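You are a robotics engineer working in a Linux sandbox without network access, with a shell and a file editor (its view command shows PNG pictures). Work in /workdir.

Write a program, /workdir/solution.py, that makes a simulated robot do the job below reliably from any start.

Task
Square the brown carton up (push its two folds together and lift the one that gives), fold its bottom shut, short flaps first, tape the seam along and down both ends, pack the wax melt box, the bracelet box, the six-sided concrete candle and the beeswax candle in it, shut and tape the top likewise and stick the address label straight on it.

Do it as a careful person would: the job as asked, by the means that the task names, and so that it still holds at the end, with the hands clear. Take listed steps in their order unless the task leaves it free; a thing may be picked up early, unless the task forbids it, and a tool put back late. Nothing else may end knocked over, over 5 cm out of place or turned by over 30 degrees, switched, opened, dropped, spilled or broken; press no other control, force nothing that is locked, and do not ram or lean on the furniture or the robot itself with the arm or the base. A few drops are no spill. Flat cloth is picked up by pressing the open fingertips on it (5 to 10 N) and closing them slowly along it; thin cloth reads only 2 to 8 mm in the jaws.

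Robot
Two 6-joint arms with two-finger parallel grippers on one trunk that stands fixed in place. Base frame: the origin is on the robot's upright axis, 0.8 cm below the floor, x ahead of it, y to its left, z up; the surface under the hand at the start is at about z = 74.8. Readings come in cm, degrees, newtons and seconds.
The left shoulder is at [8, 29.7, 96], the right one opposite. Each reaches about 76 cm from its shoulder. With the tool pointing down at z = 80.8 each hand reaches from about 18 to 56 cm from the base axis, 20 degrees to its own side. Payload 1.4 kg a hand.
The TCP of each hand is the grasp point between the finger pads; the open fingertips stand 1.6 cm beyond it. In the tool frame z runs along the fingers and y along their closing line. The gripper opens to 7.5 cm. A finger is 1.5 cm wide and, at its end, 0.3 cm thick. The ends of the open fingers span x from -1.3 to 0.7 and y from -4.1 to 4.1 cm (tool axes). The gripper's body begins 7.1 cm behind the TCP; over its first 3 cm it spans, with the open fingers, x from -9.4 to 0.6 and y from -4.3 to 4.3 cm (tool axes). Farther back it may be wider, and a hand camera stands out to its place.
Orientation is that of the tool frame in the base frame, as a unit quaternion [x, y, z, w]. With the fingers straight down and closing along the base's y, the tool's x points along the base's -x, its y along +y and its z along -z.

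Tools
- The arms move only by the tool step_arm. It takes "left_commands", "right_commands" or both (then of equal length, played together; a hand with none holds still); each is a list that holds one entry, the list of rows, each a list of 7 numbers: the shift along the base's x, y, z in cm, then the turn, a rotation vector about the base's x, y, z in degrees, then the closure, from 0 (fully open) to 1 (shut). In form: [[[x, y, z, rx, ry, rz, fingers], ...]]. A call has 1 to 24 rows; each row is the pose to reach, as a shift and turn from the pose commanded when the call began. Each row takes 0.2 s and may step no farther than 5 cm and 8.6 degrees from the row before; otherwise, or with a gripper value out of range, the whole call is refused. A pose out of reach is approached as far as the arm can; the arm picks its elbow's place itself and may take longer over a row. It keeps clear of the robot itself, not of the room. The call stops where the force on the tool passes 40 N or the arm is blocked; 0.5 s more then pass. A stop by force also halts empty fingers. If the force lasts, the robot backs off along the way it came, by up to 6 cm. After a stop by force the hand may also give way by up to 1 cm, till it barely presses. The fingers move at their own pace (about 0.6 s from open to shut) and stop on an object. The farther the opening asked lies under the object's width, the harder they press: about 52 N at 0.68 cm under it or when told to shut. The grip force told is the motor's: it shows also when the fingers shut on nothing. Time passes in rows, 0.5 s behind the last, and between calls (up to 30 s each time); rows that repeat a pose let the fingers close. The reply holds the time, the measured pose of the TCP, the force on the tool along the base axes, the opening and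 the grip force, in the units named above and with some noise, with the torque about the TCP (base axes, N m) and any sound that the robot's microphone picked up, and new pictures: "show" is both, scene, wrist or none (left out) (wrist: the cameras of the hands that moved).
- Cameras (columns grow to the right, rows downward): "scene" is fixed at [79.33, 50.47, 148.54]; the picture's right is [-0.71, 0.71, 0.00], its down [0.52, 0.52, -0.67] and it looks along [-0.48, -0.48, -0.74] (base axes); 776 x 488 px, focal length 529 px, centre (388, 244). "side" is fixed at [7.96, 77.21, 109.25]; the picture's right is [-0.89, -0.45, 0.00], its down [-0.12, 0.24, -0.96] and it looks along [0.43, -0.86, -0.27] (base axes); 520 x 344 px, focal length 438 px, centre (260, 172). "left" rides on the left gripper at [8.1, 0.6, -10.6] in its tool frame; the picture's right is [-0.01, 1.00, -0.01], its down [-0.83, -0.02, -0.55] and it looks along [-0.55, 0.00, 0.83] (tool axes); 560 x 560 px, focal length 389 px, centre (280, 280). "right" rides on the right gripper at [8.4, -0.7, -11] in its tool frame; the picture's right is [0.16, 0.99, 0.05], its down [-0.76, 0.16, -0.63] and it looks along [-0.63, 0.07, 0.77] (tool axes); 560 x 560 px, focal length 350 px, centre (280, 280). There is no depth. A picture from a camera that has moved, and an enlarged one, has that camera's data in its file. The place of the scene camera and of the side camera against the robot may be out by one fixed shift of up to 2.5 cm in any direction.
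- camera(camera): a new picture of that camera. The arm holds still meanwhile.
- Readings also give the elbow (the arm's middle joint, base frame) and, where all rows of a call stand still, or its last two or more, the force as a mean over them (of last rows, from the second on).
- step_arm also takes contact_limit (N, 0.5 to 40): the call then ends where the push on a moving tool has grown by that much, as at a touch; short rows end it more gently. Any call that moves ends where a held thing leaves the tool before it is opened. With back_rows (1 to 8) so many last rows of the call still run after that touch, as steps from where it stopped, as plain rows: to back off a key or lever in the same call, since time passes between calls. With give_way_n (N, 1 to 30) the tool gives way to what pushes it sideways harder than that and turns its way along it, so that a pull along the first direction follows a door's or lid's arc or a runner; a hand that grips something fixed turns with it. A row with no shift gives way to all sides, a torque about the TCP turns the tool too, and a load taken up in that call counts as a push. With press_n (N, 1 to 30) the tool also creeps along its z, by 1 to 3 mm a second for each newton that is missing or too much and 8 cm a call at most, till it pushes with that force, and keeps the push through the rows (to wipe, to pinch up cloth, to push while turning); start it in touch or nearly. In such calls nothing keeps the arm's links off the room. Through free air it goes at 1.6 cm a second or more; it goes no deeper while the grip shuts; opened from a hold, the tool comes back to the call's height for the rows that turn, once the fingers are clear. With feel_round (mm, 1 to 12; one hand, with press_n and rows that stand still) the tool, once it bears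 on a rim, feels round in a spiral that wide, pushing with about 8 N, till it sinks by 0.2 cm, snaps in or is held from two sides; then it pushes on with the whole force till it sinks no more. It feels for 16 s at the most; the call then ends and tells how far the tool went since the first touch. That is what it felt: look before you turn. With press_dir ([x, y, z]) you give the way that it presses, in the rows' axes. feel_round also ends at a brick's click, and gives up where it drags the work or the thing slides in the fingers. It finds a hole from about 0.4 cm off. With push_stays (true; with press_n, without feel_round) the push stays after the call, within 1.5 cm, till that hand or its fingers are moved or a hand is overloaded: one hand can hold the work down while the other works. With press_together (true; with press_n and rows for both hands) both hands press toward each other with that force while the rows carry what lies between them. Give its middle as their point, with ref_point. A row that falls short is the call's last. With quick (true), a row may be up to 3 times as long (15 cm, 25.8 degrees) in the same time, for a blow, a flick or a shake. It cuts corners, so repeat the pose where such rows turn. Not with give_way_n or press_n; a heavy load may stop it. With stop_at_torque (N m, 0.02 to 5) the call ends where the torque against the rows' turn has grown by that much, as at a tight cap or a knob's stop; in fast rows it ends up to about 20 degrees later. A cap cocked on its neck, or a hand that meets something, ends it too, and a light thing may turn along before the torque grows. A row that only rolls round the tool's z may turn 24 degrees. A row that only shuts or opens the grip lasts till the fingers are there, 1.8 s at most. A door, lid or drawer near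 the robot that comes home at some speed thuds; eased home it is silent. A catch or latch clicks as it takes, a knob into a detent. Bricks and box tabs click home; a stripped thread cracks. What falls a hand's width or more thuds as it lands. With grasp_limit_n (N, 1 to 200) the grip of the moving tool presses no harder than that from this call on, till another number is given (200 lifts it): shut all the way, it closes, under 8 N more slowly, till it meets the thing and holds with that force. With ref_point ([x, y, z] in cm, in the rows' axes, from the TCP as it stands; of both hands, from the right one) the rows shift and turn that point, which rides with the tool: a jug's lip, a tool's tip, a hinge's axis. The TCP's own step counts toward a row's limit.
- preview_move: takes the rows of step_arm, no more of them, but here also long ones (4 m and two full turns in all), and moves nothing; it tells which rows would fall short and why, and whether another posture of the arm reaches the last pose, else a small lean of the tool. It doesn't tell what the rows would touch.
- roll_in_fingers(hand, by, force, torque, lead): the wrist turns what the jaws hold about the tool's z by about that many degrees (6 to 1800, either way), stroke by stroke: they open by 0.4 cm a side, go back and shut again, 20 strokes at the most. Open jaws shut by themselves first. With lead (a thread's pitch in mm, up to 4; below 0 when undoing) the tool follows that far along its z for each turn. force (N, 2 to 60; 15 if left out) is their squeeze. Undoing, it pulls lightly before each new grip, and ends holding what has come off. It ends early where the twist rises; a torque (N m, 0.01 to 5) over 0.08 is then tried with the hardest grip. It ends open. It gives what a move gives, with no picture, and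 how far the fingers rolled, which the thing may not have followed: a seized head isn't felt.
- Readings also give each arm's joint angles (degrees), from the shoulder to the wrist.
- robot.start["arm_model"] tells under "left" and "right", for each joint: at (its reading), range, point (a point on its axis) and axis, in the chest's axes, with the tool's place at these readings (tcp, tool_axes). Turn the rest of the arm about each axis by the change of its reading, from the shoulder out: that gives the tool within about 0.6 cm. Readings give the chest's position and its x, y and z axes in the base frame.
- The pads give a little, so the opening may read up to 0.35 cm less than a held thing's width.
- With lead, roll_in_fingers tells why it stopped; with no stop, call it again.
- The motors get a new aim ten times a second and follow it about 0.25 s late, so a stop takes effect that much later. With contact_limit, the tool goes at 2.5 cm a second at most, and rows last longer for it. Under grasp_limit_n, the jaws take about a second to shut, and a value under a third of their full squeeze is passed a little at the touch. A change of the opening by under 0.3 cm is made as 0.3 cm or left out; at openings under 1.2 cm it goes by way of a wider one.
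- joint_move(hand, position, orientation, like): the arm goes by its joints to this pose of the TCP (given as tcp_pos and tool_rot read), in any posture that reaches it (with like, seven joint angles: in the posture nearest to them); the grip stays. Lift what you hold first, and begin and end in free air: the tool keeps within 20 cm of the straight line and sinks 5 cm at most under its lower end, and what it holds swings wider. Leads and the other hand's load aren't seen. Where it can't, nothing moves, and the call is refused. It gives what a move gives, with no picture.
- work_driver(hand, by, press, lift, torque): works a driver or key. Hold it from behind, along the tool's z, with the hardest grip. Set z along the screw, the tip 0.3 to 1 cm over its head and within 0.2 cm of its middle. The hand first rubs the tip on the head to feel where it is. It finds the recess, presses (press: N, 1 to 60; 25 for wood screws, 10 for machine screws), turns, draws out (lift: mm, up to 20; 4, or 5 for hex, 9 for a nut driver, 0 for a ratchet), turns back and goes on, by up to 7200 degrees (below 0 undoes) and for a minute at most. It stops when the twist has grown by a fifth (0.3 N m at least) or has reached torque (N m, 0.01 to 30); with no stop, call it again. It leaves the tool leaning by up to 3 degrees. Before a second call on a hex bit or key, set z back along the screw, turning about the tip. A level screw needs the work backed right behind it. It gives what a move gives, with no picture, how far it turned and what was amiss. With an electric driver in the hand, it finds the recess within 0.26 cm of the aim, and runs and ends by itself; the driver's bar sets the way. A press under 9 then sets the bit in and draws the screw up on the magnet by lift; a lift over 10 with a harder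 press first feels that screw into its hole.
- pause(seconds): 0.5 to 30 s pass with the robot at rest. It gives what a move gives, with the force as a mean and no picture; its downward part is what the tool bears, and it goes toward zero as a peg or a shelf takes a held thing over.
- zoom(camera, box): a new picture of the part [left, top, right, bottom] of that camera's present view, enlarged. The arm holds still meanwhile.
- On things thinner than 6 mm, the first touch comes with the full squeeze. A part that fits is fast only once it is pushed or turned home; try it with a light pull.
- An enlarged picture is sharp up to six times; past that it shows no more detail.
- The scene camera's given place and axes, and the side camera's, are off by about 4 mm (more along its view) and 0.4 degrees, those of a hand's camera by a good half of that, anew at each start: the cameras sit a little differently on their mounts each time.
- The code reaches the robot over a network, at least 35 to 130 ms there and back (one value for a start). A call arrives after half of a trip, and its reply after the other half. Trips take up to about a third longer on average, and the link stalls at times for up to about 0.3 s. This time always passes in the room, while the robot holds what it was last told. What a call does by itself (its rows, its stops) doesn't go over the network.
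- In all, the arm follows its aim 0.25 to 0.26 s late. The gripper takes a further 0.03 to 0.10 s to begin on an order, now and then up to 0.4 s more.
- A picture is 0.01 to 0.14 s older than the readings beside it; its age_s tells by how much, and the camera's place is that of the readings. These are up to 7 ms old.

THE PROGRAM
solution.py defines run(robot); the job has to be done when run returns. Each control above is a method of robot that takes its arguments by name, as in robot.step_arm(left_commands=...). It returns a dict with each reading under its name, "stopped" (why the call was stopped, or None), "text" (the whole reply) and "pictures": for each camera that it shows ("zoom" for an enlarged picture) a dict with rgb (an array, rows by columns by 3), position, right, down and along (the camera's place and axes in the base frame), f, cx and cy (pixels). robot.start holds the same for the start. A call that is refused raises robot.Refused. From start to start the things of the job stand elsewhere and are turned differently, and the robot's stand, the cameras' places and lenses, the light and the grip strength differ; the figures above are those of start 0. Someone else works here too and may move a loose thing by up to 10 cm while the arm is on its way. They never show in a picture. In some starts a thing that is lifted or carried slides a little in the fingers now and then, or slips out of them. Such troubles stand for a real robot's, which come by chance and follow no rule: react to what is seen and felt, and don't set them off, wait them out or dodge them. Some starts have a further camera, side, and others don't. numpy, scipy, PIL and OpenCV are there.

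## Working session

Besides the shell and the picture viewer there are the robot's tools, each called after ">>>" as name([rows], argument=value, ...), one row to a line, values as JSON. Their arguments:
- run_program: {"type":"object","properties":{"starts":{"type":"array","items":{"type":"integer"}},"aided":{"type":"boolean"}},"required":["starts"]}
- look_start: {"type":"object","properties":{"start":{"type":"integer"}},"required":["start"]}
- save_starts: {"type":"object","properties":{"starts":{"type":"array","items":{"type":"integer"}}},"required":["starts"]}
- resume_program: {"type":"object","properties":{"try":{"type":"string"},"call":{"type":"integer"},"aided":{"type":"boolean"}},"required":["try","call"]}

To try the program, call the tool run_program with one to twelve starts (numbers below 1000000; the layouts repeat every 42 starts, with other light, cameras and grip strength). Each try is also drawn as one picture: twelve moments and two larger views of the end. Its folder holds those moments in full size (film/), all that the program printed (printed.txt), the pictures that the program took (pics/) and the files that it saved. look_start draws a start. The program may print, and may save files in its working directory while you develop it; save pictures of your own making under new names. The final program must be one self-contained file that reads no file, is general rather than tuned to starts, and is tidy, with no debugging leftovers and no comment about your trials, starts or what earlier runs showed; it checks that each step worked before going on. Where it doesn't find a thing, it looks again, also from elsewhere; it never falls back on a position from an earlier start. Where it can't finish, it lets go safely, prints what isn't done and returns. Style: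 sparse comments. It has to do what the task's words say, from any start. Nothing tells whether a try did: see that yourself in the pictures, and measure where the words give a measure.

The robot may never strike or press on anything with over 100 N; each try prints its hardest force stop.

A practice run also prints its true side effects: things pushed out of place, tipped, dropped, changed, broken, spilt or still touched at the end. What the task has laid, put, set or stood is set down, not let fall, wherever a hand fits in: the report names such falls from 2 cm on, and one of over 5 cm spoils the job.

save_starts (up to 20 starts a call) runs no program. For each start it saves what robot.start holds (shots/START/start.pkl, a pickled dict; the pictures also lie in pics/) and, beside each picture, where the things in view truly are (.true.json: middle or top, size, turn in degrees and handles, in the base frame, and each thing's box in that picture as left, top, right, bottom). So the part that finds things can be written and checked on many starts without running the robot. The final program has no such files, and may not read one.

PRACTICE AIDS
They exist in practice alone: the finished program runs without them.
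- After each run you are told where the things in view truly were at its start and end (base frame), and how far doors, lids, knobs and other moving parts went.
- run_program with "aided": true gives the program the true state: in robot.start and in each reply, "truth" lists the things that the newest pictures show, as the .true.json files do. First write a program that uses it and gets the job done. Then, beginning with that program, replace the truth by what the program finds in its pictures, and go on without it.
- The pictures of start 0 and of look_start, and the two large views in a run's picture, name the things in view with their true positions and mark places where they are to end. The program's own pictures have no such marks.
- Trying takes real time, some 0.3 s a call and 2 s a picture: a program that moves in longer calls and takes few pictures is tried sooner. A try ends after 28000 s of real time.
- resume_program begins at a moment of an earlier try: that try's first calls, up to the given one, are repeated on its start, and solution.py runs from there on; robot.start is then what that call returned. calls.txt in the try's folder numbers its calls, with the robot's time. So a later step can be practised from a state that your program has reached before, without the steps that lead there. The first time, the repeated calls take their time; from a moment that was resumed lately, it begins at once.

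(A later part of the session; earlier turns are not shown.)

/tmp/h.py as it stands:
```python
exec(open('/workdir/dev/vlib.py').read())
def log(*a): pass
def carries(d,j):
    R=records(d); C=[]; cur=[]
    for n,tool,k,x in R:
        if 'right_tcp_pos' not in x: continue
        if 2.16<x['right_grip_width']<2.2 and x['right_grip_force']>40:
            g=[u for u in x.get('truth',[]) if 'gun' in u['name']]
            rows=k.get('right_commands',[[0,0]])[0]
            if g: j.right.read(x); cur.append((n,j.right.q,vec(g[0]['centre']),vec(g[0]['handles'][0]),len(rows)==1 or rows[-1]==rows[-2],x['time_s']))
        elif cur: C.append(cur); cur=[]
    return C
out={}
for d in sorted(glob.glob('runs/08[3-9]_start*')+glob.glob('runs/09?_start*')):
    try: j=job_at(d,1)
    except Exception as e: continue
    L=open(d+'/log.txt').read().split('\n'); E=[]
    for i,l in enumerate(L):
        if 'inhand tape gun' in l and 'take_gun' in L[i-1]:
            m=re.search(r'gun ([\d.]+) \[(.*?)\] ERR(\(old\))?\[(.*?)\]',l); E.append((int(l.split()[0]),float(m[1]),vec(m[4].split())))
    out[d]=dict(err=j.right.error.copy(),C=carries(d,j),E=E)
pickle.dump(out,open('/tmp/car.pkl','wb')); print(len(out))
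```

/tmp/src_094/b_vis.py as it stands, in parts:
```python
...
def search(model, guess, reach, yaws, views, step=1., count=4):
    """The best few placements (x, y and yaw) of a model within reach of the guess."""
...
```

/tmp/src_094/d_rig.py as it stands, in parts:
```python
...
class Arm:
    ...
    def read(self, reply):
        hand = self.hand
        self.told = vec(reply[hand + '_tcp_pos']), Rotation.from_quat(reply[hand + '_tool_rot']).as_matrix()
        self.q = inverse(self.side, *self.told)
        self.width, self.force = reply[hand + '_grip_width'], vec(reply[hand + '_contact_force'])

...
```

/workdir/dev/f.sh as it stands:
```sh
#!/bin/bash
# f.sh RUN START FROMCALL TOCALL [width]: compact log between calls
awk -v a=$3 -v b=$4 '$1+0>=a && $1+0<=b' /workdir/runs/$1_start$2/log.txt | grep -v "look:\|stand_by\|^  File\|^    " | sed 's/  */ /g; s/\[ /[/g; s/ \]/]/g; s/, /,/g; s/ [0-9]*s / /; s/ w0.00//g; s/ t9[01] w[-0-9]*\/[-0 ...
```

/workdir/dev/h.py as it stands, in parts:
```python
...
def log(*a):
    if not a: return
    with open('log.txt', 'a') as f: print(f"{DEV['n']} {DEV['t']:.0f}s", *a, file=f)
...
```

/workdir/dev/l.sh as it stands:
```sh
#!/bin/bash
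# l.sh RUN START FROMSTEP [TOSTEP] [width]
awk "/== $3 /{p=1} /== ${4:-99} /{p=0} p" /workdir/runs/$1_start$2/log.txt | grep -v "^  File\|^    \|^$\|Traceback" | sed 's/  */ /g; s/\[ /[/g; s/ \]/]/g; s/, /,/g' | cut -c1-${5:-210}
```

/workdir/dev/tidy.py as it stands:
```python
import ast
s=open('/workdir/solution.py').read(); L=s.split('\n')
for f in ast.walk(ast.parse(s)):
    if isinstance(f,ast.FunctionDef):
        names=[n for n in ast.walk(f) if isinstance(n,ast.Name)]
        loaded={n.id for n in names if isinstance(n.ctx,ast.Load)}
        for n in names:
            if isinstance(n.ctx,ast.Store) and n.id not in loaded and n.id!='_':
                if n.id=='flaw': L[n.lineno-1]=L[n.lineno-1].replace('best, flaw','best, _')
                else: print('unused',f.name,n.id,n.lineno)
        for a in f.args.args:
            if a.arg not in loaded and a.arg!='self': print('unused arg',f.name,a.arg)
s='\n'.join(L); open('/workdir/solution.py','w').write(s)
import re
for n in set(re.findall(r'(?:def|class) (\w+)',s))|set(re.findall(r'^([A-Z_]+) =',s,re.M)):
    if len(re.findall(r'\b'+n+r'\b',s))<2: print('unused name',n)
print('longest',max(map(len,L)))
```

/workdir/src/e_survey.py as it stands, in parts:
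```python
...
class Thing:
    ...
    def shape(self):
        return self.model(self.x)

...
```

```bash
cd /workdir && cat src/b_vis.py
```

```text
# ---------------------------------------------------------------- shapes
# A shape is a list of convex prisms, each given as its two rings of corners.

def prism(ring, rise):
    return np.stack([ring, ring + rise])


def block(corner, a, b, c):
    return prism(vec(corner, corner + a, corner + a + b, corner + b), c)


def cuboid(x0, x1, y0, y1, z0, z1):
    return block(vec(x0, y0, z0), (x1 - x0) * X, (y1 - y0) * Y, (z1 - z0) * Z)


def column(x, y, radius, z0, z1, sides=20):
    return prism(vec(x, y, z0) + radius * toward(np.arange(sides) * 360 / sides), (z1 - z0) * Z)


def placed(shape, origin, R):
    return [solid @ R.T + origin for solid in shape]


def planes(solid):
    """Outward normals and offsets of the side faces, then of both ends."""
    low, high = solid
    sides = np.roll(low, -1, 0) - low
    end = np.cross(sides[0], sides[1])
    normals = unit(np.vstack([np.cross(sides, high - low), end, end]))
    anchors = np.vstack([low, low[0], high[0]])
    normals *= np.sign(dot(normals, anchors - solid.mean((0, 1))))[:, None]
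    return normals, dot(normals, anchors)


def hidden(points, eye, shape):
    rays = eye - points
    covered = np.zeros(len(points), bool)
    for solid in shape:
        normals, offsets = planes(solid)
        rate = rays @ normals.T + 1e-12
        t = (offsets - .02 - points @ normals.T) / rate
        covered |= np.where(rate < 0, t, 0).max(1) < np.where(rate > 0, t, 1).min(1)
    return covered


def clearance(centres, radii, shape, most=4.):
    """The gap between each set of spheres and a shape, as far as it is under the most."""
    gaps = np.full(centres.shape[:-1], most + 9)
    for solid in shape:
        low, high = solid.min((0, 1)), solid.max((0, 1))
        near = (abs(centres - (low + high) / 2) - (high - low) / 2).max(-1) < radii + most
        if near.any():
            normals, offsets = planes(solid)
            beyond = centres[near] @ normals.T - offsets
            side, end = beyond[:, :-2].max(1), beyond[:, -2:].max(1)
            gaps[near] = np.minimum(gaps[near], np.where(np.minimum(side, end) > 0, np.hypot(side, end), beyond.max(1)))
    return np.minimum((gaps - radii).min(-1), most)


def corners(shape):
    return np.vstack([solid.reshape(-1, 3) for solid in shape])


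def outline(shape, eye, spacing, screens=()):
    """Samples on the edges seen from the eye, as corner, corner and fraction between them."""
    pairs, base = [], 0
    for solid in shape:
        n = solid.shape[1]
        normals, offsets = planes(solid)
        seen = normals @ eye > offsets
        sides, before = seen[:n], np.roll(seen[:n], 1)
        k = base + np.arange(n)
        ring = np.c_[k, np.roll(k, -1)]
        pairs.append(ring[sides | seen[n + 1]] + n)
        if norm(solid[1, 0] - solid[0, 0]) > .1:
            pairs += [ring[sides | seen[n]], np.c_[k, k + n][sides ^ before if n > 8 else sides | before]]
        base += 2 * n
    i, j = np.vstack(pairs).T
    V = corners(shape)
    counts = np.round(norm(V[i] - V[j], axis=1) / spacing + .1).astype(int)
    t = np.concatenate([(np.arange(n) + .5) / max(n, 1) for n in counts])[:, None]
    i, j = np.repeat(i, counts), np.repeat(j, counts)
    keep = ~hidden(V[i] + t * (V[j] - V[i]), eye, [*shape, *screens])
    return i[keep], j[keep], t[keep]


# ---------------------------------------------------------------- pictures

BINS = 16
Fit = namedtuple('Fit', 'evidence x places')


def edge_maps(rgb):
    """Strength (0 to 1) of straight edges at each pixel, for each direction."""
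    r, g, b = cv2.split(cv2.GaussianBlur(np.log(rgb.astype(np.float32) + 12), (0, 0), .8))
    image = cv2.merge([(r + g + b) / 3, 1.5 * (r - g), g - b])
    dx, dy = (cv2.Sobel(image, -1, *order, scale=1 / 8) for order in ((1, 0), (0, 1)))
    v, u = np.mgrid[-5:6, -5:6]
    maps = []
    for angle in np.arange(BINS) * 180 / BINS:
        c, s = float(cos(angle)), float(sin(angle))
        line = np.maximum(0, 1 - abs(v * c - u * s)) * (abs(u * c + v * s) < 5.6)
        across = cv2.filter2D(dy * c - dx * s, -1, line / line.sum())
        sharp = across * (across - cv2.GaussianBlur(across, (0, 0), 2.5))
        maps.append(cv2.transform(sharp, np.ones((1, 3), np.float32)))
    maps = np.maximum(maps, 0)
    grain = 8 * float(np.median(maps[:, ::8, ::8])) + 3e-5
    peak = cv2.dilate(maps.max(0), np.ones((3, 3)))
    return maps / (.93 * peak + .07 * cv2.dilate(peak, np.ones((9, 9))) + grain)


def twisted(place, twist):
    return place[0] + twist[:3], turn(twist[3:]) @ place[1]


class View:
    """A picture with its camera's place, which is uncertain by a twist (shift, turn) of the given spread."""

    def __init__(self, picture, place, spread, balls):
        self.rgb, self.f = picture['rgb'], picture['f']
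        self.centre = vec(picture['cx'], picture['cy']) - .5
        self.spread, self.blurred = spread, {}
        self.put(place)
        free = np.zeros(self.rgb.shape[:2], np.uint8)
        free[3:-3, 3:-3] = 1
        for centres, radii in balls:
            for d, radius in zip((centres - self.eye) @ self.R, radii):
                if d[2] > radius / 2 + .5:
                    u, v = np.clip(self.centre + self.f * d[:2] / d[2], -9999, 9999).astype(int)
                    cv2.circle(free, (int(u), int(v)), int(self.f * radius / d[2]), 0, -1)
        self.free = free > 0
        self.edges = np.uint8(255 * edge_maps(self.rgb)) * free

    def put(self, place):
        self.place = self.eye, self.R = place

    def twist(self, twist):
        self.eye, self.R = twisted(self.place, twist)

    def project(self, points):
        d = (points - self.eye) @ self.R
        return self.centre + self.f * d[..., :2] / np.maximum(d[..., 2:], 1)

    def scale(self, point):
        return self.f / max(norm(point - self.eye), 1)

    def index(self, pixels):
        rows, columns = self.rgb.shape[:2]
        return (np.clip(pixels[..., 1] + .5, 0, rows - 1).astype(int),
                np.clip(pixels[..., 0] + .5, 0, columns - 1).astype(int))

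    def strokes(self, points, directions):
        """Pixel, normal and direction bin of short pieces of edge."""
        pixels = self.project(points)
        angle = heading(self.project(points + .1 * unit(directions)) - pixels)
        return pixels, toward(angle + 90)[..., :2], np.round(angle * BINS / 180).astype(int) % BINS

    def samples(self, shape, screens=(), pixels=9):
        spacing = max(pixels / self.scale(shape[0].mean((0, 1))), .4)
        return outline(shape, self.eye, spacing, screens)

    def rough_support(self, shape, shifts, step):
        """Tolerant edge evidence for the shape under each of many shifts."""
        V = corners(shape)
        if not self.free[self.index(self.project(V[::3] + shifts[::7, None]))].any():
            return np.zeros(len(shifts))
        i, j, t = self.samples(shape, pixels=14)
        points = V[i] + t * (V[j] - V[i])
        bins = self.strokes(points, V[j] - V[i])[2]
        cell = int(np.clip(step * self.scale(V.mean(0)) / 3 + 1, 2, 6))
        if cell not in self.blurred:
            size = (3 * cell - 1 | 1,) * 2
            maps = vec([cv2.blur(cv2.dilate(e, np.ones(size)), size)[::cell, ::cell] for e in self.edges]) / 255
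            self.blurred[cell] = np.float16((maps - .7 * maps.mean(0) - .1) * self.free[::cell, ::cell])
        rows, columns = self.index(self.project(points + shifts[:, None]) + (cell - 1) / 2)
        return self.blurred[cell][bins, rows // cell, columns // cell].sum(1, float)

    def support(self, shape, screens=()):
        """Edge strength found on each visible piece of the shape's outline."""
        i, j, t = self.samples(shape, screens)
        V = corners(shape)
        pixels, normals, bins = self.strokes(V[i] + t * (V[j] - V[i]), V[j] - V[i])
        near = pixels[:, None] + normals[:, None] * np.linspace(-1.2, 1.2, 3)[:, None]
        return self.edges[(bins[:, None], *self.index(near))].max(1, initial=0)[self.free[self.index(pixels)]] / 255

    def pulls(self, V, dV, samples, window):
        """Weighted equations that draw an outline to the edges within about window cm of it."""
        i, j, t = samples
        points = V[i] + t * (V[j] - V[i])
        pixels, normals, bins = self.strokes(points, V[j] - V[i])
        scale = self.scale(V.mean(0))
        width = max(window * scale, 1.3)
        steps = np.arange(-int(2.5 * width), int(2.5 * width) + 1)
        near = self.index(pixels[:, None] + normals[:, None] * steps[:, None])
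        votes = (self.edges[(bins[:, None], *near)] / 255) ** 2 * np.exp(-.5 * (steps / width) ** 2)
        mass = votes.sum(1) + 1e-9
        offset = votes @ steps / mass
        weight = np.sqrt(mass / (mass + .4) * self.free[self.index(pixels)]) / np.hypot(.25 * scale, width)
        slope = np.stack([dot(self.project(points + .01 * e) - pixels, normals) * 100 for e in np.eye(3)], -1)
        by_shape = dot(dV[:, i] + t * (dV[:, j] - dV[:, i]), slope).T
        by_twist = -np.c_[slope, np.radians(np.cross(points - self.eye, slope))]
        return by_shape * weight[:, None], by_twist * weight[:, None], offset * weight


def evidence(shape, views, screens=(), unseen=0.):
    """Mean edge strength on the outline, drawn toward a set value where little of it is in view."""
    support = np.concatenate([view.support(shape, screens) for view in views])
    return (support.sum() + 10 * unseen) / (len(support) + 10)


def search(model, guess, reach, yaws, views, step=1., count=4):
    """The best few placements (x, y and yaw) of a model within reach of the guess."""
    tiles = np.ceil(np.broadcast_to(reach, 2) / 7).astype(int)
    half = reach / tiles
    shifts = vec([(x, y, 0) for x in np.arange(-half[0], half[0], step) for y in np.arange(-half[1], half[1], step)])
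    found = []
    for tile in np.ndindex(*tiles):
        for yaw in yaws:
            x = vec(guess)
            x[:2] += (2 * vec(tile) + 1 - tiles) * half + step / 2
            x[3] += yaw
            shape = model(x)
            scores = sum(view.rough_support(shape, shifts, step) for view in views)
            x[:3] += shifts[scores.argmax()]
            found.append((scores.max(), x))
    for view in views:
        view.blurred.clear()
    best = []
    for _, x in sorted(found, key=lambda item: -item[0]):
        if len(best) < count and all(norm(x[:2] - other[:2]) > 2 * step or abs(x[3] - other[3]) > 25 for other in best):
            best.append(x)
    return best


def fit(model, guess, spread, views, window=1., screens=(), slack=1.):
    """Refines a model's parameters together with the places of the cameras."""
    free = np.diag(vec(spread))[np.flatnonzero(spread)]
    n = len(free)
    state = np.zeros(n + 6 * len(views))
    for width in np.geomspace(window, .1, 5):
        x = guess + state[:n] @ free
        shape = model(x)
        V = corners(shape)
        dV = vec([100 * (corners(model(x + .01 * d)) - V) for d in free]).reshape(n, len(V), 3)
        samples = [view.samples(shape, screens) for view in views]
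        for _ in range(3):
            H, g = np.eye(len(state)), -state
            for k, view in enumerate(views):
                by_shape, by_twist, offsets = view.pulls(V, dV, samples[k], width)
                J = np.zeros((len(offsets), len(state)))
                J[:, :n], J[:, n + 6 * k:n + 6 * k + 6] = by_shape, by_twist * view.spread * slack
                H, g = H + J.T @ J, g + J.T @ offsets
            change = np.linalg.solve(H, g)
            state += change
            V = V + np.tensordot(change[:n], dV, 1)
            for view, twist in zip(views, state[n:].reshape(-1, 6)):
                view.twist(view.spread * slack * twist)
    x = guess + state[:n] @ free
    result = Fit(evidence(model(x), views, screens), x, [(view.eye, view.R) for view in views])
    for view in views:
        view.put(view.place)
    return result


def best_fit(model, guesses, spread, views, **options):
    return max((fit(model, x, spread, views, **options) for x in guesses), key=lambda found: found.evidence)
```

```bash
cd /workdir && dev/l.sh 099 153 5 8 200 | grep -v -E " roller | roll:| look:| stand_by:" | grep -E "==|watch|TROUBLE|stretch|strip|seam|site" | head -80
```

```text
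169 349s == 5 fold_long_flaps
169 349s site [50. -2. 73.91 33.] flaw 0.0 cost 0.4 [31. 11. 36.] [57. 46. 21. 29. 29. 20. 17. 17. 17. 17. 15. 11. 21.]
183 377s watch 0.54 [48.9 -1.3 73.9 35.2 87.2 0.7 97. -1.1 95.3 0.] ERR[0.2 0.1 -0.2] 0 C[44.6,5.0,86.9] y-145 t90 w87/93 B95,96,0,0 T-,-0,1,-
201 423s watch 0.55 [49.7 -0.8 73.9 36.3 90. 19. 89.1 92.5 89.4 0.] ERR[0.4 -0.1 -0.2] 0 C[44.8,5.5,86.9] y-144 t90 w90/90 B95,95,19,91 T-,-0,-,-0
209 444s watch 0.47 [51.6 -1.2 73.9 36.9 87.7 92.5 91.4 90. 99.5 0.] ERR[1.7 0.2 -0.2] 2 C[45.5,4.9,86.9] y-145 t90 w90/90 B99,100,91,90 T-,-0,-,6
209 444s watch 0.48 [51.6 -1.2 73.9 36.9 87.7 92.9 91.5 90.1 99.5 0.] ERR[1.7 0.2 -0.2] 2 C[45.5,4.9,86.9] y-145 t90 w90/90 B99,100,91,90 T-,-0,-,6
210 448s == 6 take_gun
232 483s == 7 tape
233 483s seam 0.52 [0.75 0. 0.]
240 494s stretch [True] riprip
258 527s stretch [True,True] ripripripriprip
267 543s stretch [True,True,False] 
279 568s !!TROUBLE the tape did not run off in one piece
284 575s watch 0.47 [50.4 -1. 73.9 38.7 87.7 90. 90. 90. 90. 0.] ERR[-0.1 0.3 -0.2] 2 C[45.9,4.8,86.9] y-143 t90 w90/90 B98,99,91,91 T-,-0,1,-
284 575s strip 0.7155802861685215 [0.47 0.06 0.] -0.817514221934438
302 606s seam 0.42 [1.61 -0.86 0.]
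309 619s stretch [False] 
327 653s stretch [False,True] riprip,riprip
335 668s stretch [False,True,True] ripriprip
347 694s !!TROUBLE the tape did not run off in one piece
352 700s watch 0.45 [51.3 -1.4 73.9 39.8 87.7 90. 90. 90. 90. 0.] ERR[0.1 0.5 -0.2] 1 C[46.5,4.2,86.9] y-141 t90 w90/90 B97,97,91,91 T-,-0,-,-0
352 700s strip 0.7877995642701525 [-0. -0.09 0.] -0.7266271094771994
389 758s seam 0.34 [1.93 -1. 0.]
396 772s stretch [True] rip
414 806s stretch [True,False] snap,ripriprip,rip
423 822s stretch [True,False,True] riprip
435 849s !!TROUBLE the tape did not run off in one piece
440 855s watch 0.46 [52.2 -1.9 73.9 41.2 87.7 90. 90. 90. 90. 0.] ERR[0.3 0.3 -0.2] 1 C[47.0,3.7,86.9] y-140 t90 w90/90 B96,96,91,91 T-,-0,-1,-
440 855s strip 0.7869281045751635 [-0.12 -0.06 0.] -1.2755049496044322
457 880s seam 0.32 [2.21 0.78 0.]
464 894s stretch [False] 
482 928s stretch [False,True] rip,rip
490 942s stretch [False,True,True] ripriprip
502 969s !!TROUBLE the tape did not run off in one piece
507 976s watch 0.48 [52.4 -2.3 73.9 41.3 87.7 90. 90. 90. 90. 0.] ERR[0.3 0.3 -0.2] 1 C[47.3,3.4,86.9] y-140 t90 w90/90 B95,96,91,91 T-,-0,-1,-
507 976s strip 0.7770392156862745 [-0.05 0.07 0.] -0.9724999971424282
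524 1002s seam 0.25 [0.18 0.56 0.]
531 1017s stretch [False] 
549 1050s stretch [False,True] riprip,rip
559 1068s stretch [False,True,True] rip
574 1109s !!TROUBLE the tape did not run off in one piece
579 1114s watch 0.47 [52.5 -2.7 73.9 41.9 87.7 90. 90. 90. 90. 0.] ERR[0.3 0.3 -0.2] 1 C[47.3,2.9,86.9] y-139 t90 w90/90 B95,95,91,90 T-,-0,-1,-
579 1114s strip 0.7964670552905847 [0.12 0.08 0.] -0.8401863831522718
596 1140s seam 0.37 [1.72 1.09 0.]
603 1155s stretch [False] 
621 1188s stretch [False,False] 
630 1205s stretch [False,False,False] 
642 1230s !!TROUBLE the tape did not run off in one piece
```

```bash
cd /workdir && cat dev/tp.py; cat dev/ends.py; sed -n 255,285p runs/099_start153/calls.txt | cut -c1-160; ls runs/099_start153/pics | sed -n 1,400p | awk 'NR%2==0' | tr '\n' ' ' | cut -c1-3000
```

```text
"""tp.py RUN START [PASSES]: compact listing of tape passes"""
import re,sys,numpy as np
d=f'/workdir/runs/{sys.argv[1]}_start{sys.argv[2]}'; P=[]; h=''
for l in open(d+'/log.txt'):
    if ' roll:' in l: h=('r'*l.count('rip')+'S'*l.count('snap')); w=re.search(r'w(\d\.\d+)',l)[1]; g=re.search(r'gap(\S+)',l)
    if ' seam ' in l or (' inhand ' in l and 'gun' in l and len(sys.argv)>4): print(l.strip()[:110])
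    if ' roller ' in l:
        n=[float(a) for a in re.findall(r'-?\d+\.?\d*',l.split('roller')[1])]
        n[5]+=5.05*np.sin(np.radians(n[9]-90))/np.cos(np.radians(n[7]))
        if n[0]>13.5 and n[2]>2: P.append([l.split()[0]])
        P[-1].append((n,h,w,g[1] if g else ''))
for p in P[:int(sys.argv[3]) if len(sys.argv)>3 else 9]:
    print('pass at',p[0]); a=np.array([r[0] for r in p[1:]])[3:]
    for name,v in (('x',a[:,4]),('z',a[:,6]),('true',a[:,5]),('read',a[:,1]),('lean',a[:,9]-90),('shift',a[:,14])): print(f'{name:6}',''.join('%6.1f'%b for b in v))
    for k in (1,3): print('      ',''.join('%6s'%r[k] for r in p[4:]))
"""ends.py RUN START... : the program's pictures after each tape pass, and at the end (final builds)"""
import sys,glob,re,cv2,numpy as np
def bright(im):
    g=np.log(.5)/np.log(np.clip(im.mean()/255,.1,.5)); return (255*(im/255.)**g).astype(np.uint8)
rows=[];H=230
for s in sys.argv[2:]:
    d=f'/workdir/runs/{sys.argv[1]}_start{s}'; C=[l.split()[-1] for l in open(d+'/calls.txt') if re.match(r'\d+ ',l)]
    P=sorted(glob.glob(d+'/pics/*.png')+glob.glob(d+'/pics/*.jpg')); P=[p for p in P if not p.split('/')[-1].startswith('000')]
    idx=[i for i,c in enumerate(C) if c in('camera','zoom')]
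    t=''.join({'step_arm':'s','camera':'c','zoom':'z'}.get(c,'o') for c in C); passes=[m for m in re.finditer(r's{31,}cz[so]+c[so]+cz',t)]
    print(s,len(P),len(idx),'tape passes at',[m.start() for m in passes])
    ends=[m.end() for m in passes]; ends=[e for e,f in zip(ends,ends[1:]+[9999]) if f-e>150]
    row=[]
    for e in ends[:2]:
        k=idx.index(e-1)
        for p in P[k-2:k+1]:
            im=cv2.imread(p); h,w=im.shape[:2]; r=int(h*(.36 if w==h else .45)); im=cv2.resize(bright(im[h//2-r-(30 if w==h else 0):h//2+r-(30 if w==h else 0),w//2-r:w//2+r]),(H,H),interpolation=cv2.INTER_AREA); row.append(im)
    row+=[np.zeros((H,H,3),np.uint8)]*(6-len(row)); row=np.hstack(row); cv2.putText(row,'#'+s,(3,16),0,.55,(0,255,255),2); rows.append(row)
cv2.imwrite('/tmp/o.png',np.vstack(rows))
255 520.7 s step_arm
256 523.3 s step_arm
257 525.9 s step_arm
258 527.1 s step_arm
259 531.7 s step_arm
260 533.3 s step_arm
261 534.7 s step_arm
262 535.9 s step_arm
263 537.1 s step_arm
264 538.2 s step_arm
265 539.7 s step_arm
266 541.3 s step_arm
267 543.1 s step_arm
268 545.9 s step_arm
269 548.2 s step_arm
270 550.0 s step_arm
271 552.0 s step_arm
272 554.4 s step_arm
273 560.1 s step_arm
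274 562.9 s step_arm
275 563.0 s camera
276 563.2 s zoom
277 566.0 s step_arm
278 567.1 s step_arm
279 568.5 s step_arm
280 569.9 s step_arm
281 570.0 s camera
282 574.7 s step_arm
283 574.8 s camera
284 575.1 s zoom
285 578.6 s step_arm
000_left.png 000_right.png 000_scene.png 000_side.png 003_left.png 006_left.png 008_left.png 012_left.png 014_left.png 017_left.png 019_left.png 021_left.png 025_right.png 028_right.png 030_right.png 034_right.png 036_right.png 039_right.png 041_right.png 044_right.png 047_zoom.png 048_zoom.png 049_zoom.png 050_zoom.png 055_left.png 056_zoom.png 059_left.png 061_left.png 066_left.png 072_left.png 073_zoom.png 076_left.png 078_left.png 083_left.png 089_left.png 090_zoom.png 092_left.png 095_left.png 099_left.png 107_right.png 108_zoom.png 110_right.png 112_right.png 118_right.png 119_zoom.png 126_left.png 127_zoom.png 145_left.png 147_right.png 148_zoom.png 162_left.png 165_right.png 166_zoom.png 183_left.png 185_right.png 186_zoom.png 196_left.png 198_right.png 199_zoom.png 212_left.png 214_right.png 215_zoom.png 234_left.png 235_zoom.png 243_right.png 244_zoom.png 248_right.png 249_zoom.png 252_right.png 254_right.png 255_zoom.png 257_right.png 259_right.png 262_right.png 263_zoom.png 267_right.png 268_zoom.png 270_right.png 284_right.png 285_zoom.png 315_right.png 316_zoom.png 321_left.png 323_right.png 324_zoom.png 327_right.png 328_zoom.png 330_right.png 332_right.png 336_right.png 337_zoom.png 341_right.png 342_zoom.png 343_right.png 357_right.png 358_zoom.png 386_right.png 387_zoom.png 393_left.png 395_right.png 396_zoom.png 400_right.png 401_zoom.png 403_right.png 404_zoom.png 406_right.png 408_right.png 414_right.png 415_zoom.png 420_right.png 421_zoom.png 423_right.png 425_right.png 428_right.png 429_zoom.png 432_right.png 433_zoom.png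 434_right.png 448_right.png 449_zoom.png 478_right.png 479_zoom.png 484_left.png 486_right.png 487_zoom.png 491_right.png 492_zoom.png 494_right.png 496_right.png 499_right.png 500_zoom.png 503_right.png 504_zoom.png 505_right.png 518_right.png 519_zoom.png 548_right.png 549_zoom.png 554_left.png 556_right.png 557_zoom.png 560_right.png 561_zoom.png 563_right.png 565_right.png 568_right.png 569_zoom.png 572_right.png 573_zoom.png 574_right.png 588_right.png 589_zoom.png 622_right.png 623_zoom.png 628_left.png 631_right.png 632_zoom.png 635_right.png 636_zoom.png 638_right.png 640_right.png 643_right.png 644_zoom.png 647_right.png 648_zoom.png 649_right.png 662_right.png 663_zoom.png 692_right.png 693_zoom.png 
```

```bash
cd /workdir && python3 - <<'E'
import cv2,numpy as np
d='runs/099_start153/pics/'
def bright(im):
    g=np.log(.5)/np.log(np.clip(im.mean()/255,.1,.5)); return (255*(im/255.)**g).astype(np.uint8)
ims=[bright(cv2.imread(d+n)) for n in ('321_left.png','323_right.png','324_zoom.png','270_right.png','343_right.png','434_right.png')]
ims=[cv2.resize(i[:, (i.shape[1]-i.shape[0])//2:(i.shape[1]+i.shape[0])//2],(500,500)) for i in ims]
cv2.imwrite('/tmp/o.png',np.vstack([np.hstack(ims[:3]),np.hstack(ims[3:])]))
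E
dev/f.sh 099 153 259 271 230
```

```text
259 run_tape:1968 L[47.8 3.4 91.4] F[-1 1 25] m31 C[45.6,4.9,86.9] y-145 B99,99,91,91 T-,-,1,- rip
260 roll:1944 R[30.9 -15. 105.9] F[4 -1 3] w2.18 m21 C[45.7,4.8,86.9] y-145 B99,99,91,91 T-,-,-0,- rip
260 roller [-9.8 -0.2 1.1] 30 true [-7.9 -0.9 0.7] 29 2 89 f [-4 -1 -3] [0.4 -0.1 0.1]
261 roll:1944 R[29.5 -15.9 105.9] F[4 0 -1] w2.18 m18 C[45.7,4.7,86.9] y-145 B99,99,91,91 T-,-,-0,- 
261 roller [-11.2 -0. 1.4] 29 true [-9.3 -0.7 0.7] 28 3 89 f [-2 0 -2] [0.4 -0.1 0.1]
262 roll:1944 R[28.8 -16.5 105.9] F[6 -2 0] w2.18 m15 C[45.7,4.7,86.9] y-145 B99,99,91,91 T-,-,-0,- 
262 roller [-12.1 -0.1 1.4] 29 true [-10.2 -0.8 0.7] 28 3 90 f [-2 0 -2] [-0.6 -0.1 0.1]
263 roll:1944 R[27.5 -17.3 105.2] F[2 0 -2] w2.18 m10 C[45.7,4.7,86.9] y-145 B99,99,91,91 T-,-,-1,- 
263 roller [-14.5 0.1 -0.2] 32 true [-12.5 -0.9 -1.1] 32 2 89 f [1 1 -1] [-1.6 -0.2 0.1]
264 roll:1944 R[27.5 -17.4 104.2] F[3 -1 -3] w2.18 m13 C[45.7,4.7,86.9] y-145 B99,99,91,91 T-,-,-1,- 
264 roller [-14.3 -0.3 -0.9] 31 true [-12.4 -1.1 -1.9] 31 2 88 f [5 3 -2] [-1.6 0. 0.1]
265 roll:1944 R[27.8 -17.1 103.8] F[0 -7 -3] w2.18 m13 C[45.7,4.7,86.9] y-145 B99,99,91,91 T-,-,-1,- 
265 roller [-13.7 -0.2 -1.1] 31 true [-12.1 -1.3 -2.4] 31 1 88 f [11 3 -4] [-1.5 0.1 0.1]
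266 roll:1944 R[27.7 -17.1 101.6] F[-3 -2 -1] w2.18 m13 C[45.7,4.7,86.9] y-145 B99,99,91,91 T-,-,-1,- 
266 roller [-13.7 -0.3 -3.2] 30 true [-12.1 -1.2 -4.6] 31 1 87 f [11 3 -3] [-1.6 0.3 0.1]
267 roll:1944 R[27.4 -17.2 99.2] F[-3 -1 -1] w2.18 m13 C[45.7,4.7,86.9] y-145 B99,99,91,91 T-,-,-1,- 
267 roller [-13.8 -0.2 -5.4] 29 true [-12.1 -1.1 -6.8] 31 1 87 f [9 2 -2] [-1.6 0.4 0.1]
267 stretch [True,True,False] 
268 roll:1944 R[30.1 -15.2 102.4] F[-10 -1 -8] w2.21 m20 C[45.8,4.6,86.9] y-144 B99,99,91,91 T-,-,-1,- 
268 roller [-12.9 -0.4 -4.6] 39 true [-12.3 -0.8 -6.] 41 -1 88 f [8 2 -3] [-1.6 0.6 0.1]
269 roll:1944 R[32.5 -13.3 104.4] F[-10 -3 -8] w2.21 m26 C[46.0,4.5,86.9] y-143 B99,99,91,91 T-,-,-1,- snap
269 roller [-12.3 -0.6 -4.5] 49 true [-12.2 -0.5 -5.8] 51 -3 87 f [8 3 -4] [-1.6 1. 0.1]
270 roll:1944 R[33.9 -11.8 105.6] F[-9 -3 -7] w2.21 m25 gap2.2 C[46.0,4.5,86.9] y-143 B99,99,91,91 T-,-,-1,- 
270 roller [-12.7 -0.3 -4.5] 56 true [-12.5 -0.1 -5.7] 59 -4 87 f [7 3 -5] [-1.6 1.2 0.1]
271 roll:1944 R[28.9 -15. 104.2] F[5 0 -2] w2.21 m17 C[46.0,4.5,86.9] y-143 B99,99,91,91 T-,-,-1,- 
271 roller [-17.4 0.5 -5.4] 53 true [-16.8 0.6 -6.7] 54 -2 88 f [1 2 0] [-1.6 0.9 0.1]
```

View /tmp/o.png

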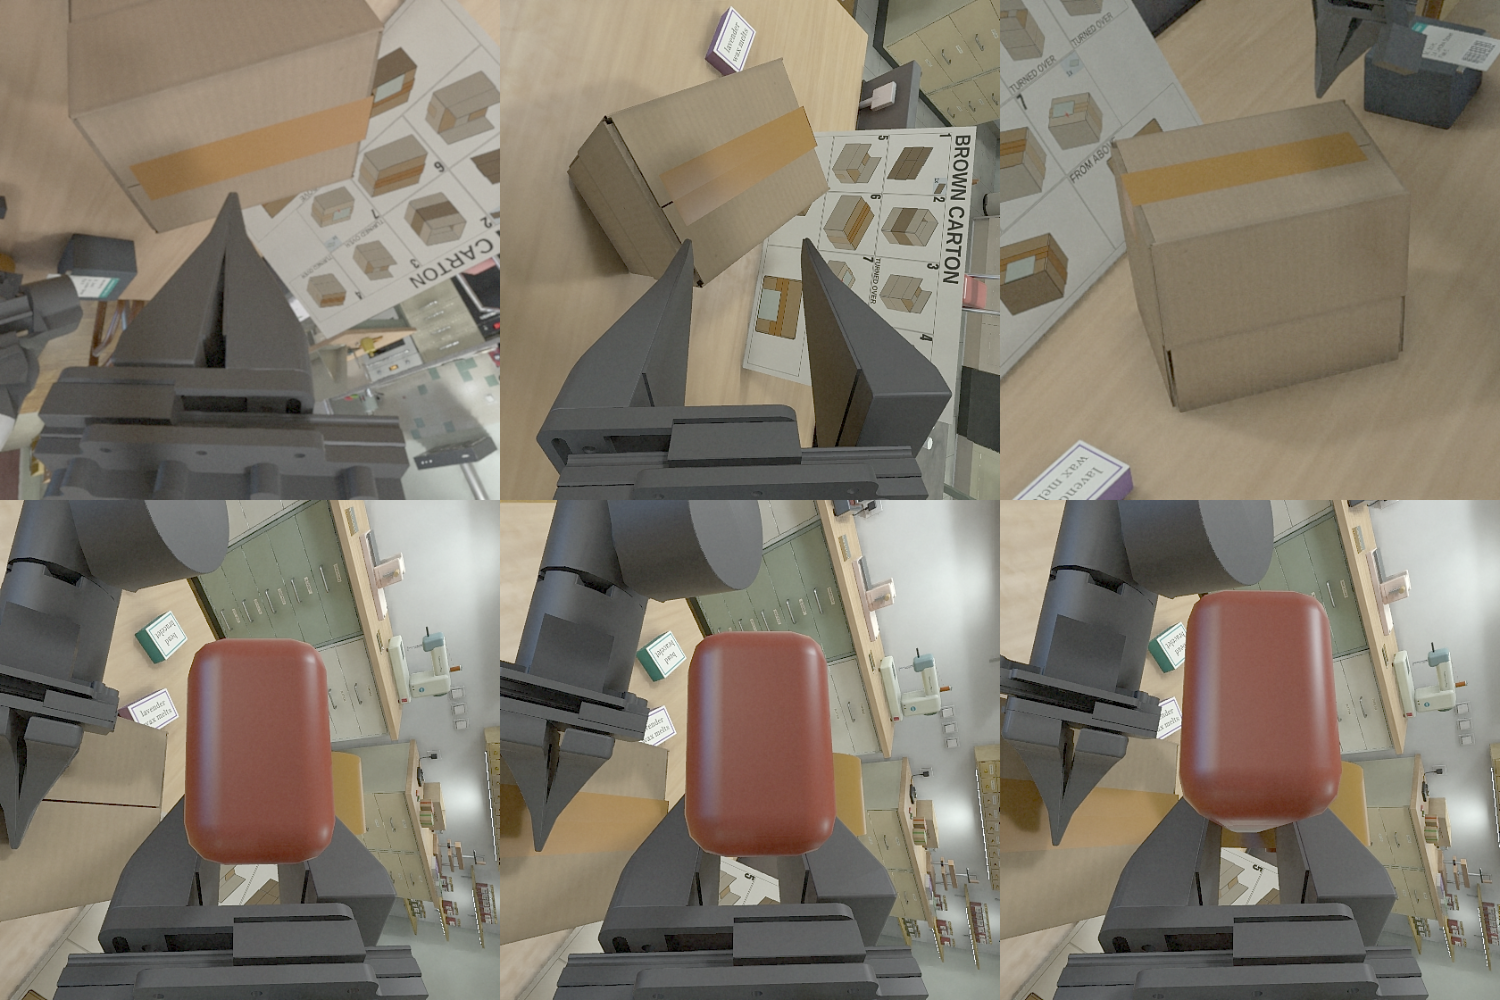

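```bash
cd /workdir && cat > dev/gerr.py <<'E'
import re,sys,glob,numpy as np
for run in sys.argv[1:]:
  for d in sorted(glob.glob(f'/workdir/runs/{run}_start*')):
    try: L=open(d+'/log.txt').read().split('\n')
    except: continue
    out=[];last=None;w=None;cal=''
    for l in L:
        if ' calibrated ' in l: cal=l.split(']')[1].strip()[:7]+' '+l[l.rindex('['):]
        if 'inhand tape gun' in l: last=l
        if ' watch ' in l and 'ERR' in l: w=re.search(r'ERR\[.*?\] \S+',l)[0]
        if ' seam ' in l and last:
            out.append('gun'+re.search(r'ERR(\[.*?\])',last)[1]+' seam '+l.split('seam')[1].strip()+' w'+str(w)[3:])
    print(d.split('/')[-1],cal); [print('    ',o) for o in out[:2]]
E
python3 dev/gerr.py 098 099
```

```text
098_start164 
099_start153 13 4.71 [1.2 0.9 1.3 1.2 1.5 2.4 1.6 2.1 2.4 3.  2.8 7.1 0.6]
     gun[ 2.5  0.2 -0.2] seam 0.52 [0.75 0.   0.  ] w[ 1.7  0.2 -0.2] 2
     gun[ 2.1  0.5 -0.1] seam 0.42 [ 1.61 -0.86  0.  ] w[-0.1  0.3 -0.2] 2
099_start155 13 2.52 [0.9 1.1 1.1 1.1 1.4 1.2 1.1 1.5 2.1 1.2 1.  0.8 0.4]
     gun[0.1 0.2 0.6] seam 0.6 [0.68 0.24 0.  ] w[ 0.1 -0.1 -0.1] 1
     gun[0.2 0.2 0.4] seam 0.71 [0.58 0.25 0.  ] w[-0.1 -0.1  0.2] 0
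099_start171 13 4.23 [0.9 0.7 1.  1.2 0.8 0.6 0.7 0.5 2.4 0.7 1.1 1.  1. ]
     gun[-0.2  0.1  0.2] seam 0.64 [0.42 0.45 0.  ] w[ 0.1 -0.5 -0.1] -0
     gun[-0.2 -0.1  0.3] seam 0.71 [0.18 0.16 0.  ] w[ 0.1 -0.3  0.2] 1
099_start172 13 4.17 [1.5 0.8 2.2 1.  1.  1.3 1.3 1.  2.3 0.9 1.7 1.5 0.9]
     gun[-0.1  0.3  0.2] seam 0.64 [0.18 0.52 0.  ] w[ 0.2 -0.1 -0.1] -0
     gun[-0.2  0.2  0.2] seam 0.69 [0.   0.41 0.  ] w[ 0.1 -0.1  0.2] 1
099_start173 13 3.17 [1.3 1.9 1.6 0.8 0.8 0.8 0.9 1.3 1.4 0.7 0.8 0.6 0.8]
     gun[ 0.1 -0.2  0.3] seam 0.61 [0.25 0.12 0.  ] w[ 0.2 -0.2 -0.1] 0
     gun[ 0.1 -0.   0.3] seam 0.5 [0.09 0.21 0.  ] w[ 0.3 -0.1  0.2] 1
099_start174 13 2.68 [2.2 1.4 0.7 1.8 1.3 2.2 0.9 0.8 1.3 0.8 1.2 0.6 1. ]
     gun[-0.   0.   0.4] seam 0.62 [0.13 0.23 0.  ] w[0.4 0.1 0. ] 0
     gun[ 0.1 -0.2  0.4] seam 0.7 [0.28 0.34 0.  ] w[ 0.5 -0.1  0.3] 1
099_start175 13 3.63 [1.2 0.7 1.4 1.6 1.  0.9 1.2 0.8 1.6 1.3 1.2 0.9 0.4]
     gun[ 0.2 -0.5  0.2] seam 0.59 [0.28 0.48 0.  ] w[ 0.4 -0.6 -0.1] -1
     gun[-0.  -0.6 -0. ] seam 0.66 [0.16 0.2  0.  ] w[ 0.1 -0.5  0.1] -0
099_start176 13 2.46 [0.9 0.9 1.4 1.3 0.8 1.2 1.3 1.7 1.1 0.9 1.7 4.4 0.5]
     gun[-0.2 -0.2  0.4] seam 0.59 [0.15 0.35 0.  ] w[ 0.2 -0.2  0.2] 0
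     gun[ 0.2 -0.3  0.4] seam 0.72 [0.3  0.03 0.  ] w[ 0.  -0.2  0.4] 1
099_start177 13 3.66 [2.2 0.6 1.  0.9 0.7 1.1 0.6 0.9 1.3 1.1 0.8 0.7 1.2]
     gun[ 0.3 -0.2  0.3] seam 0.58 [0.15 0.25 0.  ] w[ 0.5 -0.1  0.1] 0
     gun[ 0.2 -0.2  0.4] seam 0.73 [0.06 0.14 0.  ] w[ 0.4 -0.1  0.4] 1
099_start178 13 3.00 [1.3 1.9 1.  1.5 1.9 1.3 1.2 1.1 2.  1.5 1.5 0.7 0.8]
     gun[ 0.2 -0.3  0.4] seam 0.5 [ 0.4  -0.06  0.  ] w[ 0.1 -0.3  0. ] -0
     gun[ 0.2 -0.1  0.4] seam 0.66 [-0.24  0.18  0.  ] w[ 0.5 -0.1  0.3] 0
099_start179 13 3.34 [2.  1.3 1.  1.4 1.3 1.2 0.7 1.1 1.4 0.8 1.9 1.6 0.7]
099_start180 13 3.11 [1.8 0.9 1.8 0.9 1.7 1.1 1.1 2.4 1.9 1.6 1.2 1.  0.8]
     gun[ 0.  -0.   0.2] seam 0.6 [0.26 0.23 0.  ] w[ 0.4  0.2 -0. ] 0
     gun[ 0.1 -0.2  0.2] seam 0.72 [ 0.12 -0.08  0.  ] w[0.3 0.3 0.2] 0
```

```bash
cd /workdir && cat dev/vlib.py; ls dev; cat dev/b.sh; cat src/z_*.py 2>/dev/null | head -5; ls src
```

```text
import pickle,sys,glob,time,os,json
sys.path.insert(0,'/workdir')
from tools_m import montage
for f in sorted(glob.glob('/workdir/src/[a-z]_*.py'))+['/workdir/dev/h.py']: exec(compile(open(f).read(),f,'exec'))
Rig.move=_move
def log(*a): print(DEV['n'],*a)
def bright(rgb):
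    g=np.log(0.5)/np.log(np.clip(rgb.mean()/255,.1,.5)); return (255*(rgb[...,::-1]/255.)**g).astype(np.uint8)
def draw(v,shapes,tag='',screens=()):
    im=bright(v.rgb); im[~v.free]=im[~v.free]*[1,.6,.6]
    for shape in shapes:
        i,j,t=v.samples(shape,screens,5); V=corners(shape)
        for u in v.project(V[i]+t*(V[j]-V[i])): cv2.circle(im,tuple(int(a) for a in np.clip(u*8,-1e5,1e5)),7,(0,255,0),-1,cv2.LINE_AA,3)
    cv2.putText(im,tag,(5,25),0,.8,(0,255,255),2); return im
def crop(v,shape,size=380,pad=12,tag=''):
    u=v.project(corners(shape)); c=(u.min(0)+u.max(0))/2; r=(u.max(0)-u.min(0)).max()/2+pad; k=size/2/r
    im=cv2.warpAffine(bright(v.rgb),np.array([[k,0,size/2-k*c[0]],[0,k,size/2-k*c[1]]]),(size,size),flags=cv2.INTER_CUBIC)
    i,j,t=v.samples(shape,(),7/k); V=corners(shape)
    for u in (v.project(V[i]+t*(V[j]-V[i]))-c)*k+size/2: cv2.circle(im,tuple(int(a) for a in np.clip(u*8,-1e5,1e5)),8,(0,255,0),-1,cv2.LINE_AA,3)
    cv2.putText(im,tag,(3,16),0,.5,(0,255,255),1); return im
def true_flat(T):
    C=T['brown carton']; c=vec(C['centre']); return vec(c[0],c[1],c[2]-.18,C['yaw'],2.1)
def records(d):
    L=[]
    with open(d+'/rec.pkl','rb') as g:
        while 1:
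            try: L.append(pickle.load(g))
            except EOFError: return L
import functools
@functools.cache
def pic_files(d):
    F=sorted((f for f in glob.glob(d+'/pics/*.png') if '/000_' not in f),key=lambda f:int(os.path.basename(f).split('_')[0]))
    N=[x[0] for x in records(d) if x[1] in('camera','zoom')]; assert len(F)>=len(N),(len(F),len(N)); return dict(zip(N,F[len(F)-len(N):]))
class Fake:
    """Kinematic stand-in; with a run folder it replays that run's pictures and the readings before them."""
    Refused=KeyError
    def __init__(s,start=None,d=None,after=0):
        s.d=d; s.start=start or (pickle.load(open(d+'/start.pkl','rb')) if not after else None); s.L=[x for x in records(d) if x[0]>after] if d else None; s.rig=None; s.truth={}
    def state(s):
        r={'stopped':None,'heard':'rip'}
        if s.L is not None:
            for n,tool,k,x in s.L:
                if tool in('camera','zoom'): break
                r.update({a:b for a,b in x.items() if a.startswith(('left_','right_'))})
        return r
    def step_arm(s,**k):
        r=s.state()
        for a in s.rig.arms:
            if a.hand+'_commands' in k:
                rows=vec(k[a.hand+'_commands'][0]); assert np.isfinite(rows).all() and len(rows)<=24
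                if s.L is None:
                    r.update({a.hand+'_tcp_pos':a.order.p+rows[-1,:3],a.hand+'_tool_rot':Rotation.from_matrix(turn(rows[-1,3:6])@a.order.R).as_quat(),a.hand+'_grip_width':max(.03,7.5*(1-rows[-1,6])),a.hand+'_contact_force':ZERO})
        DEV['t']+=.2*len(rows)+.6; return r
    def pause(s,**k): return s.state()
    joint_move=pause
    def picture(s,name):
        if s.L is None: return {'pictures':{name:s.start['pictures']['scene' if name=='zoom' else name]}}
        r=s.state()
        while s.L[0][1] not in('camera','zoom'): s.L.pop(0)
        n,tool,k,x=s.L.pop(0); DEV['n']=n
        for t in x.get('truth',[]): DEV['truth'][t['name']]=t; DEV['seen'][t['name']]=n
        return {**r,'pictures':{name:{**x['pictures'][name],'rgb':cv2.imread(pic_files(s.d)[n])[...,::-1].copy()}}}
    def camera(s,camera): return s.picture(camera)
    def zoom(s,**k): return s.picture('zoom')
def fake_job(**k):
    f=Fake(**k); j=Job(f); f.rig=j.rig; return j
def job_at(d,step):
    file=glob.glob(f'{d}/ck_{step}_*')[0]; f=Fake(d=d,after=int(os.path.basename(file).split('_')[2])); j=load_job(file,f); f.rig=j.rig; return j
def views_at(d,step,calls):
    """The job as of a checkpoint, and the views of the given picture calls."""
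    j=job_at(d,step); V=[]; R=records(d)
    for c in calls:
        for n,tool,k,x in R:
            if n<c:
                for a in j.rig.arms:
                    if a.hand+'_tcp_pos' in x: a.read(x)
        j.rig.robot.L=[x for x in R if x[0]>=c]; n,tool,k,x=j.rig.robot.L[0]
        V.append(j.rig.scene(vec(45,0,80),20) if tool=='zoom' else j.rig.view(getattr(j,k['camera'])))
    return j,V
b.sh
base0.py
e1.py
e10.py
e11.py
e12.py
e13.py
e14.py
e15.py
e16.py
e17.py
e18.py
e19.py
e2.py
e20.py
e21.py
e22.py
e3.py
e4.py
e5.py
e6.py
e7.py
e8.py
e9.py
ed.py
ends.py
f.sh
flap.py
geo.py
gerr.py
gunhand.py
gunset.py
h.py
kin.py
l.sh
lab.py
lane.py
lane2.py
lay.py
lg.py
m1.py
m2.py
mk.sh
near.py
ortho.py
p1.py
p2.py
p3.py
plough.py
roll.py
s.sh
s2.sh
slide.py
t.sh
t1.py
t2.py
t3.py
t4.py
t5.py
t6.py
t7.py
t8.py
tabs.py
tidy.py
tp.py
tr.py
v.py
vlib.py
x1.py
x_fric.py
#!/bin/bash
# b.sh LAST : dev build; b.sh final : clean build
cd /workdir; cat src/[a-z]_*.py > solution.py
if [ "$1" = final ]; then sed -i '/^ *log(.*)$/d' solution.py; python3 dev/tidy.py; else cat dev/h.py $2 >> solution.py; echo "LAST = ${1:-99}" >> solution.py; fi
python3 -m py_compile solution.py; python3 -m pyflakes solution.py 2>/dev/null | grep -v "imported but\|redefinition"; wc -l solution.py
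a_geo.py
b_vis.py
c_models.py
d_rig.py
e_survey.py
f_goods.py
g_carton.py
h_tape.py
i_pack.py
y_run.py
```

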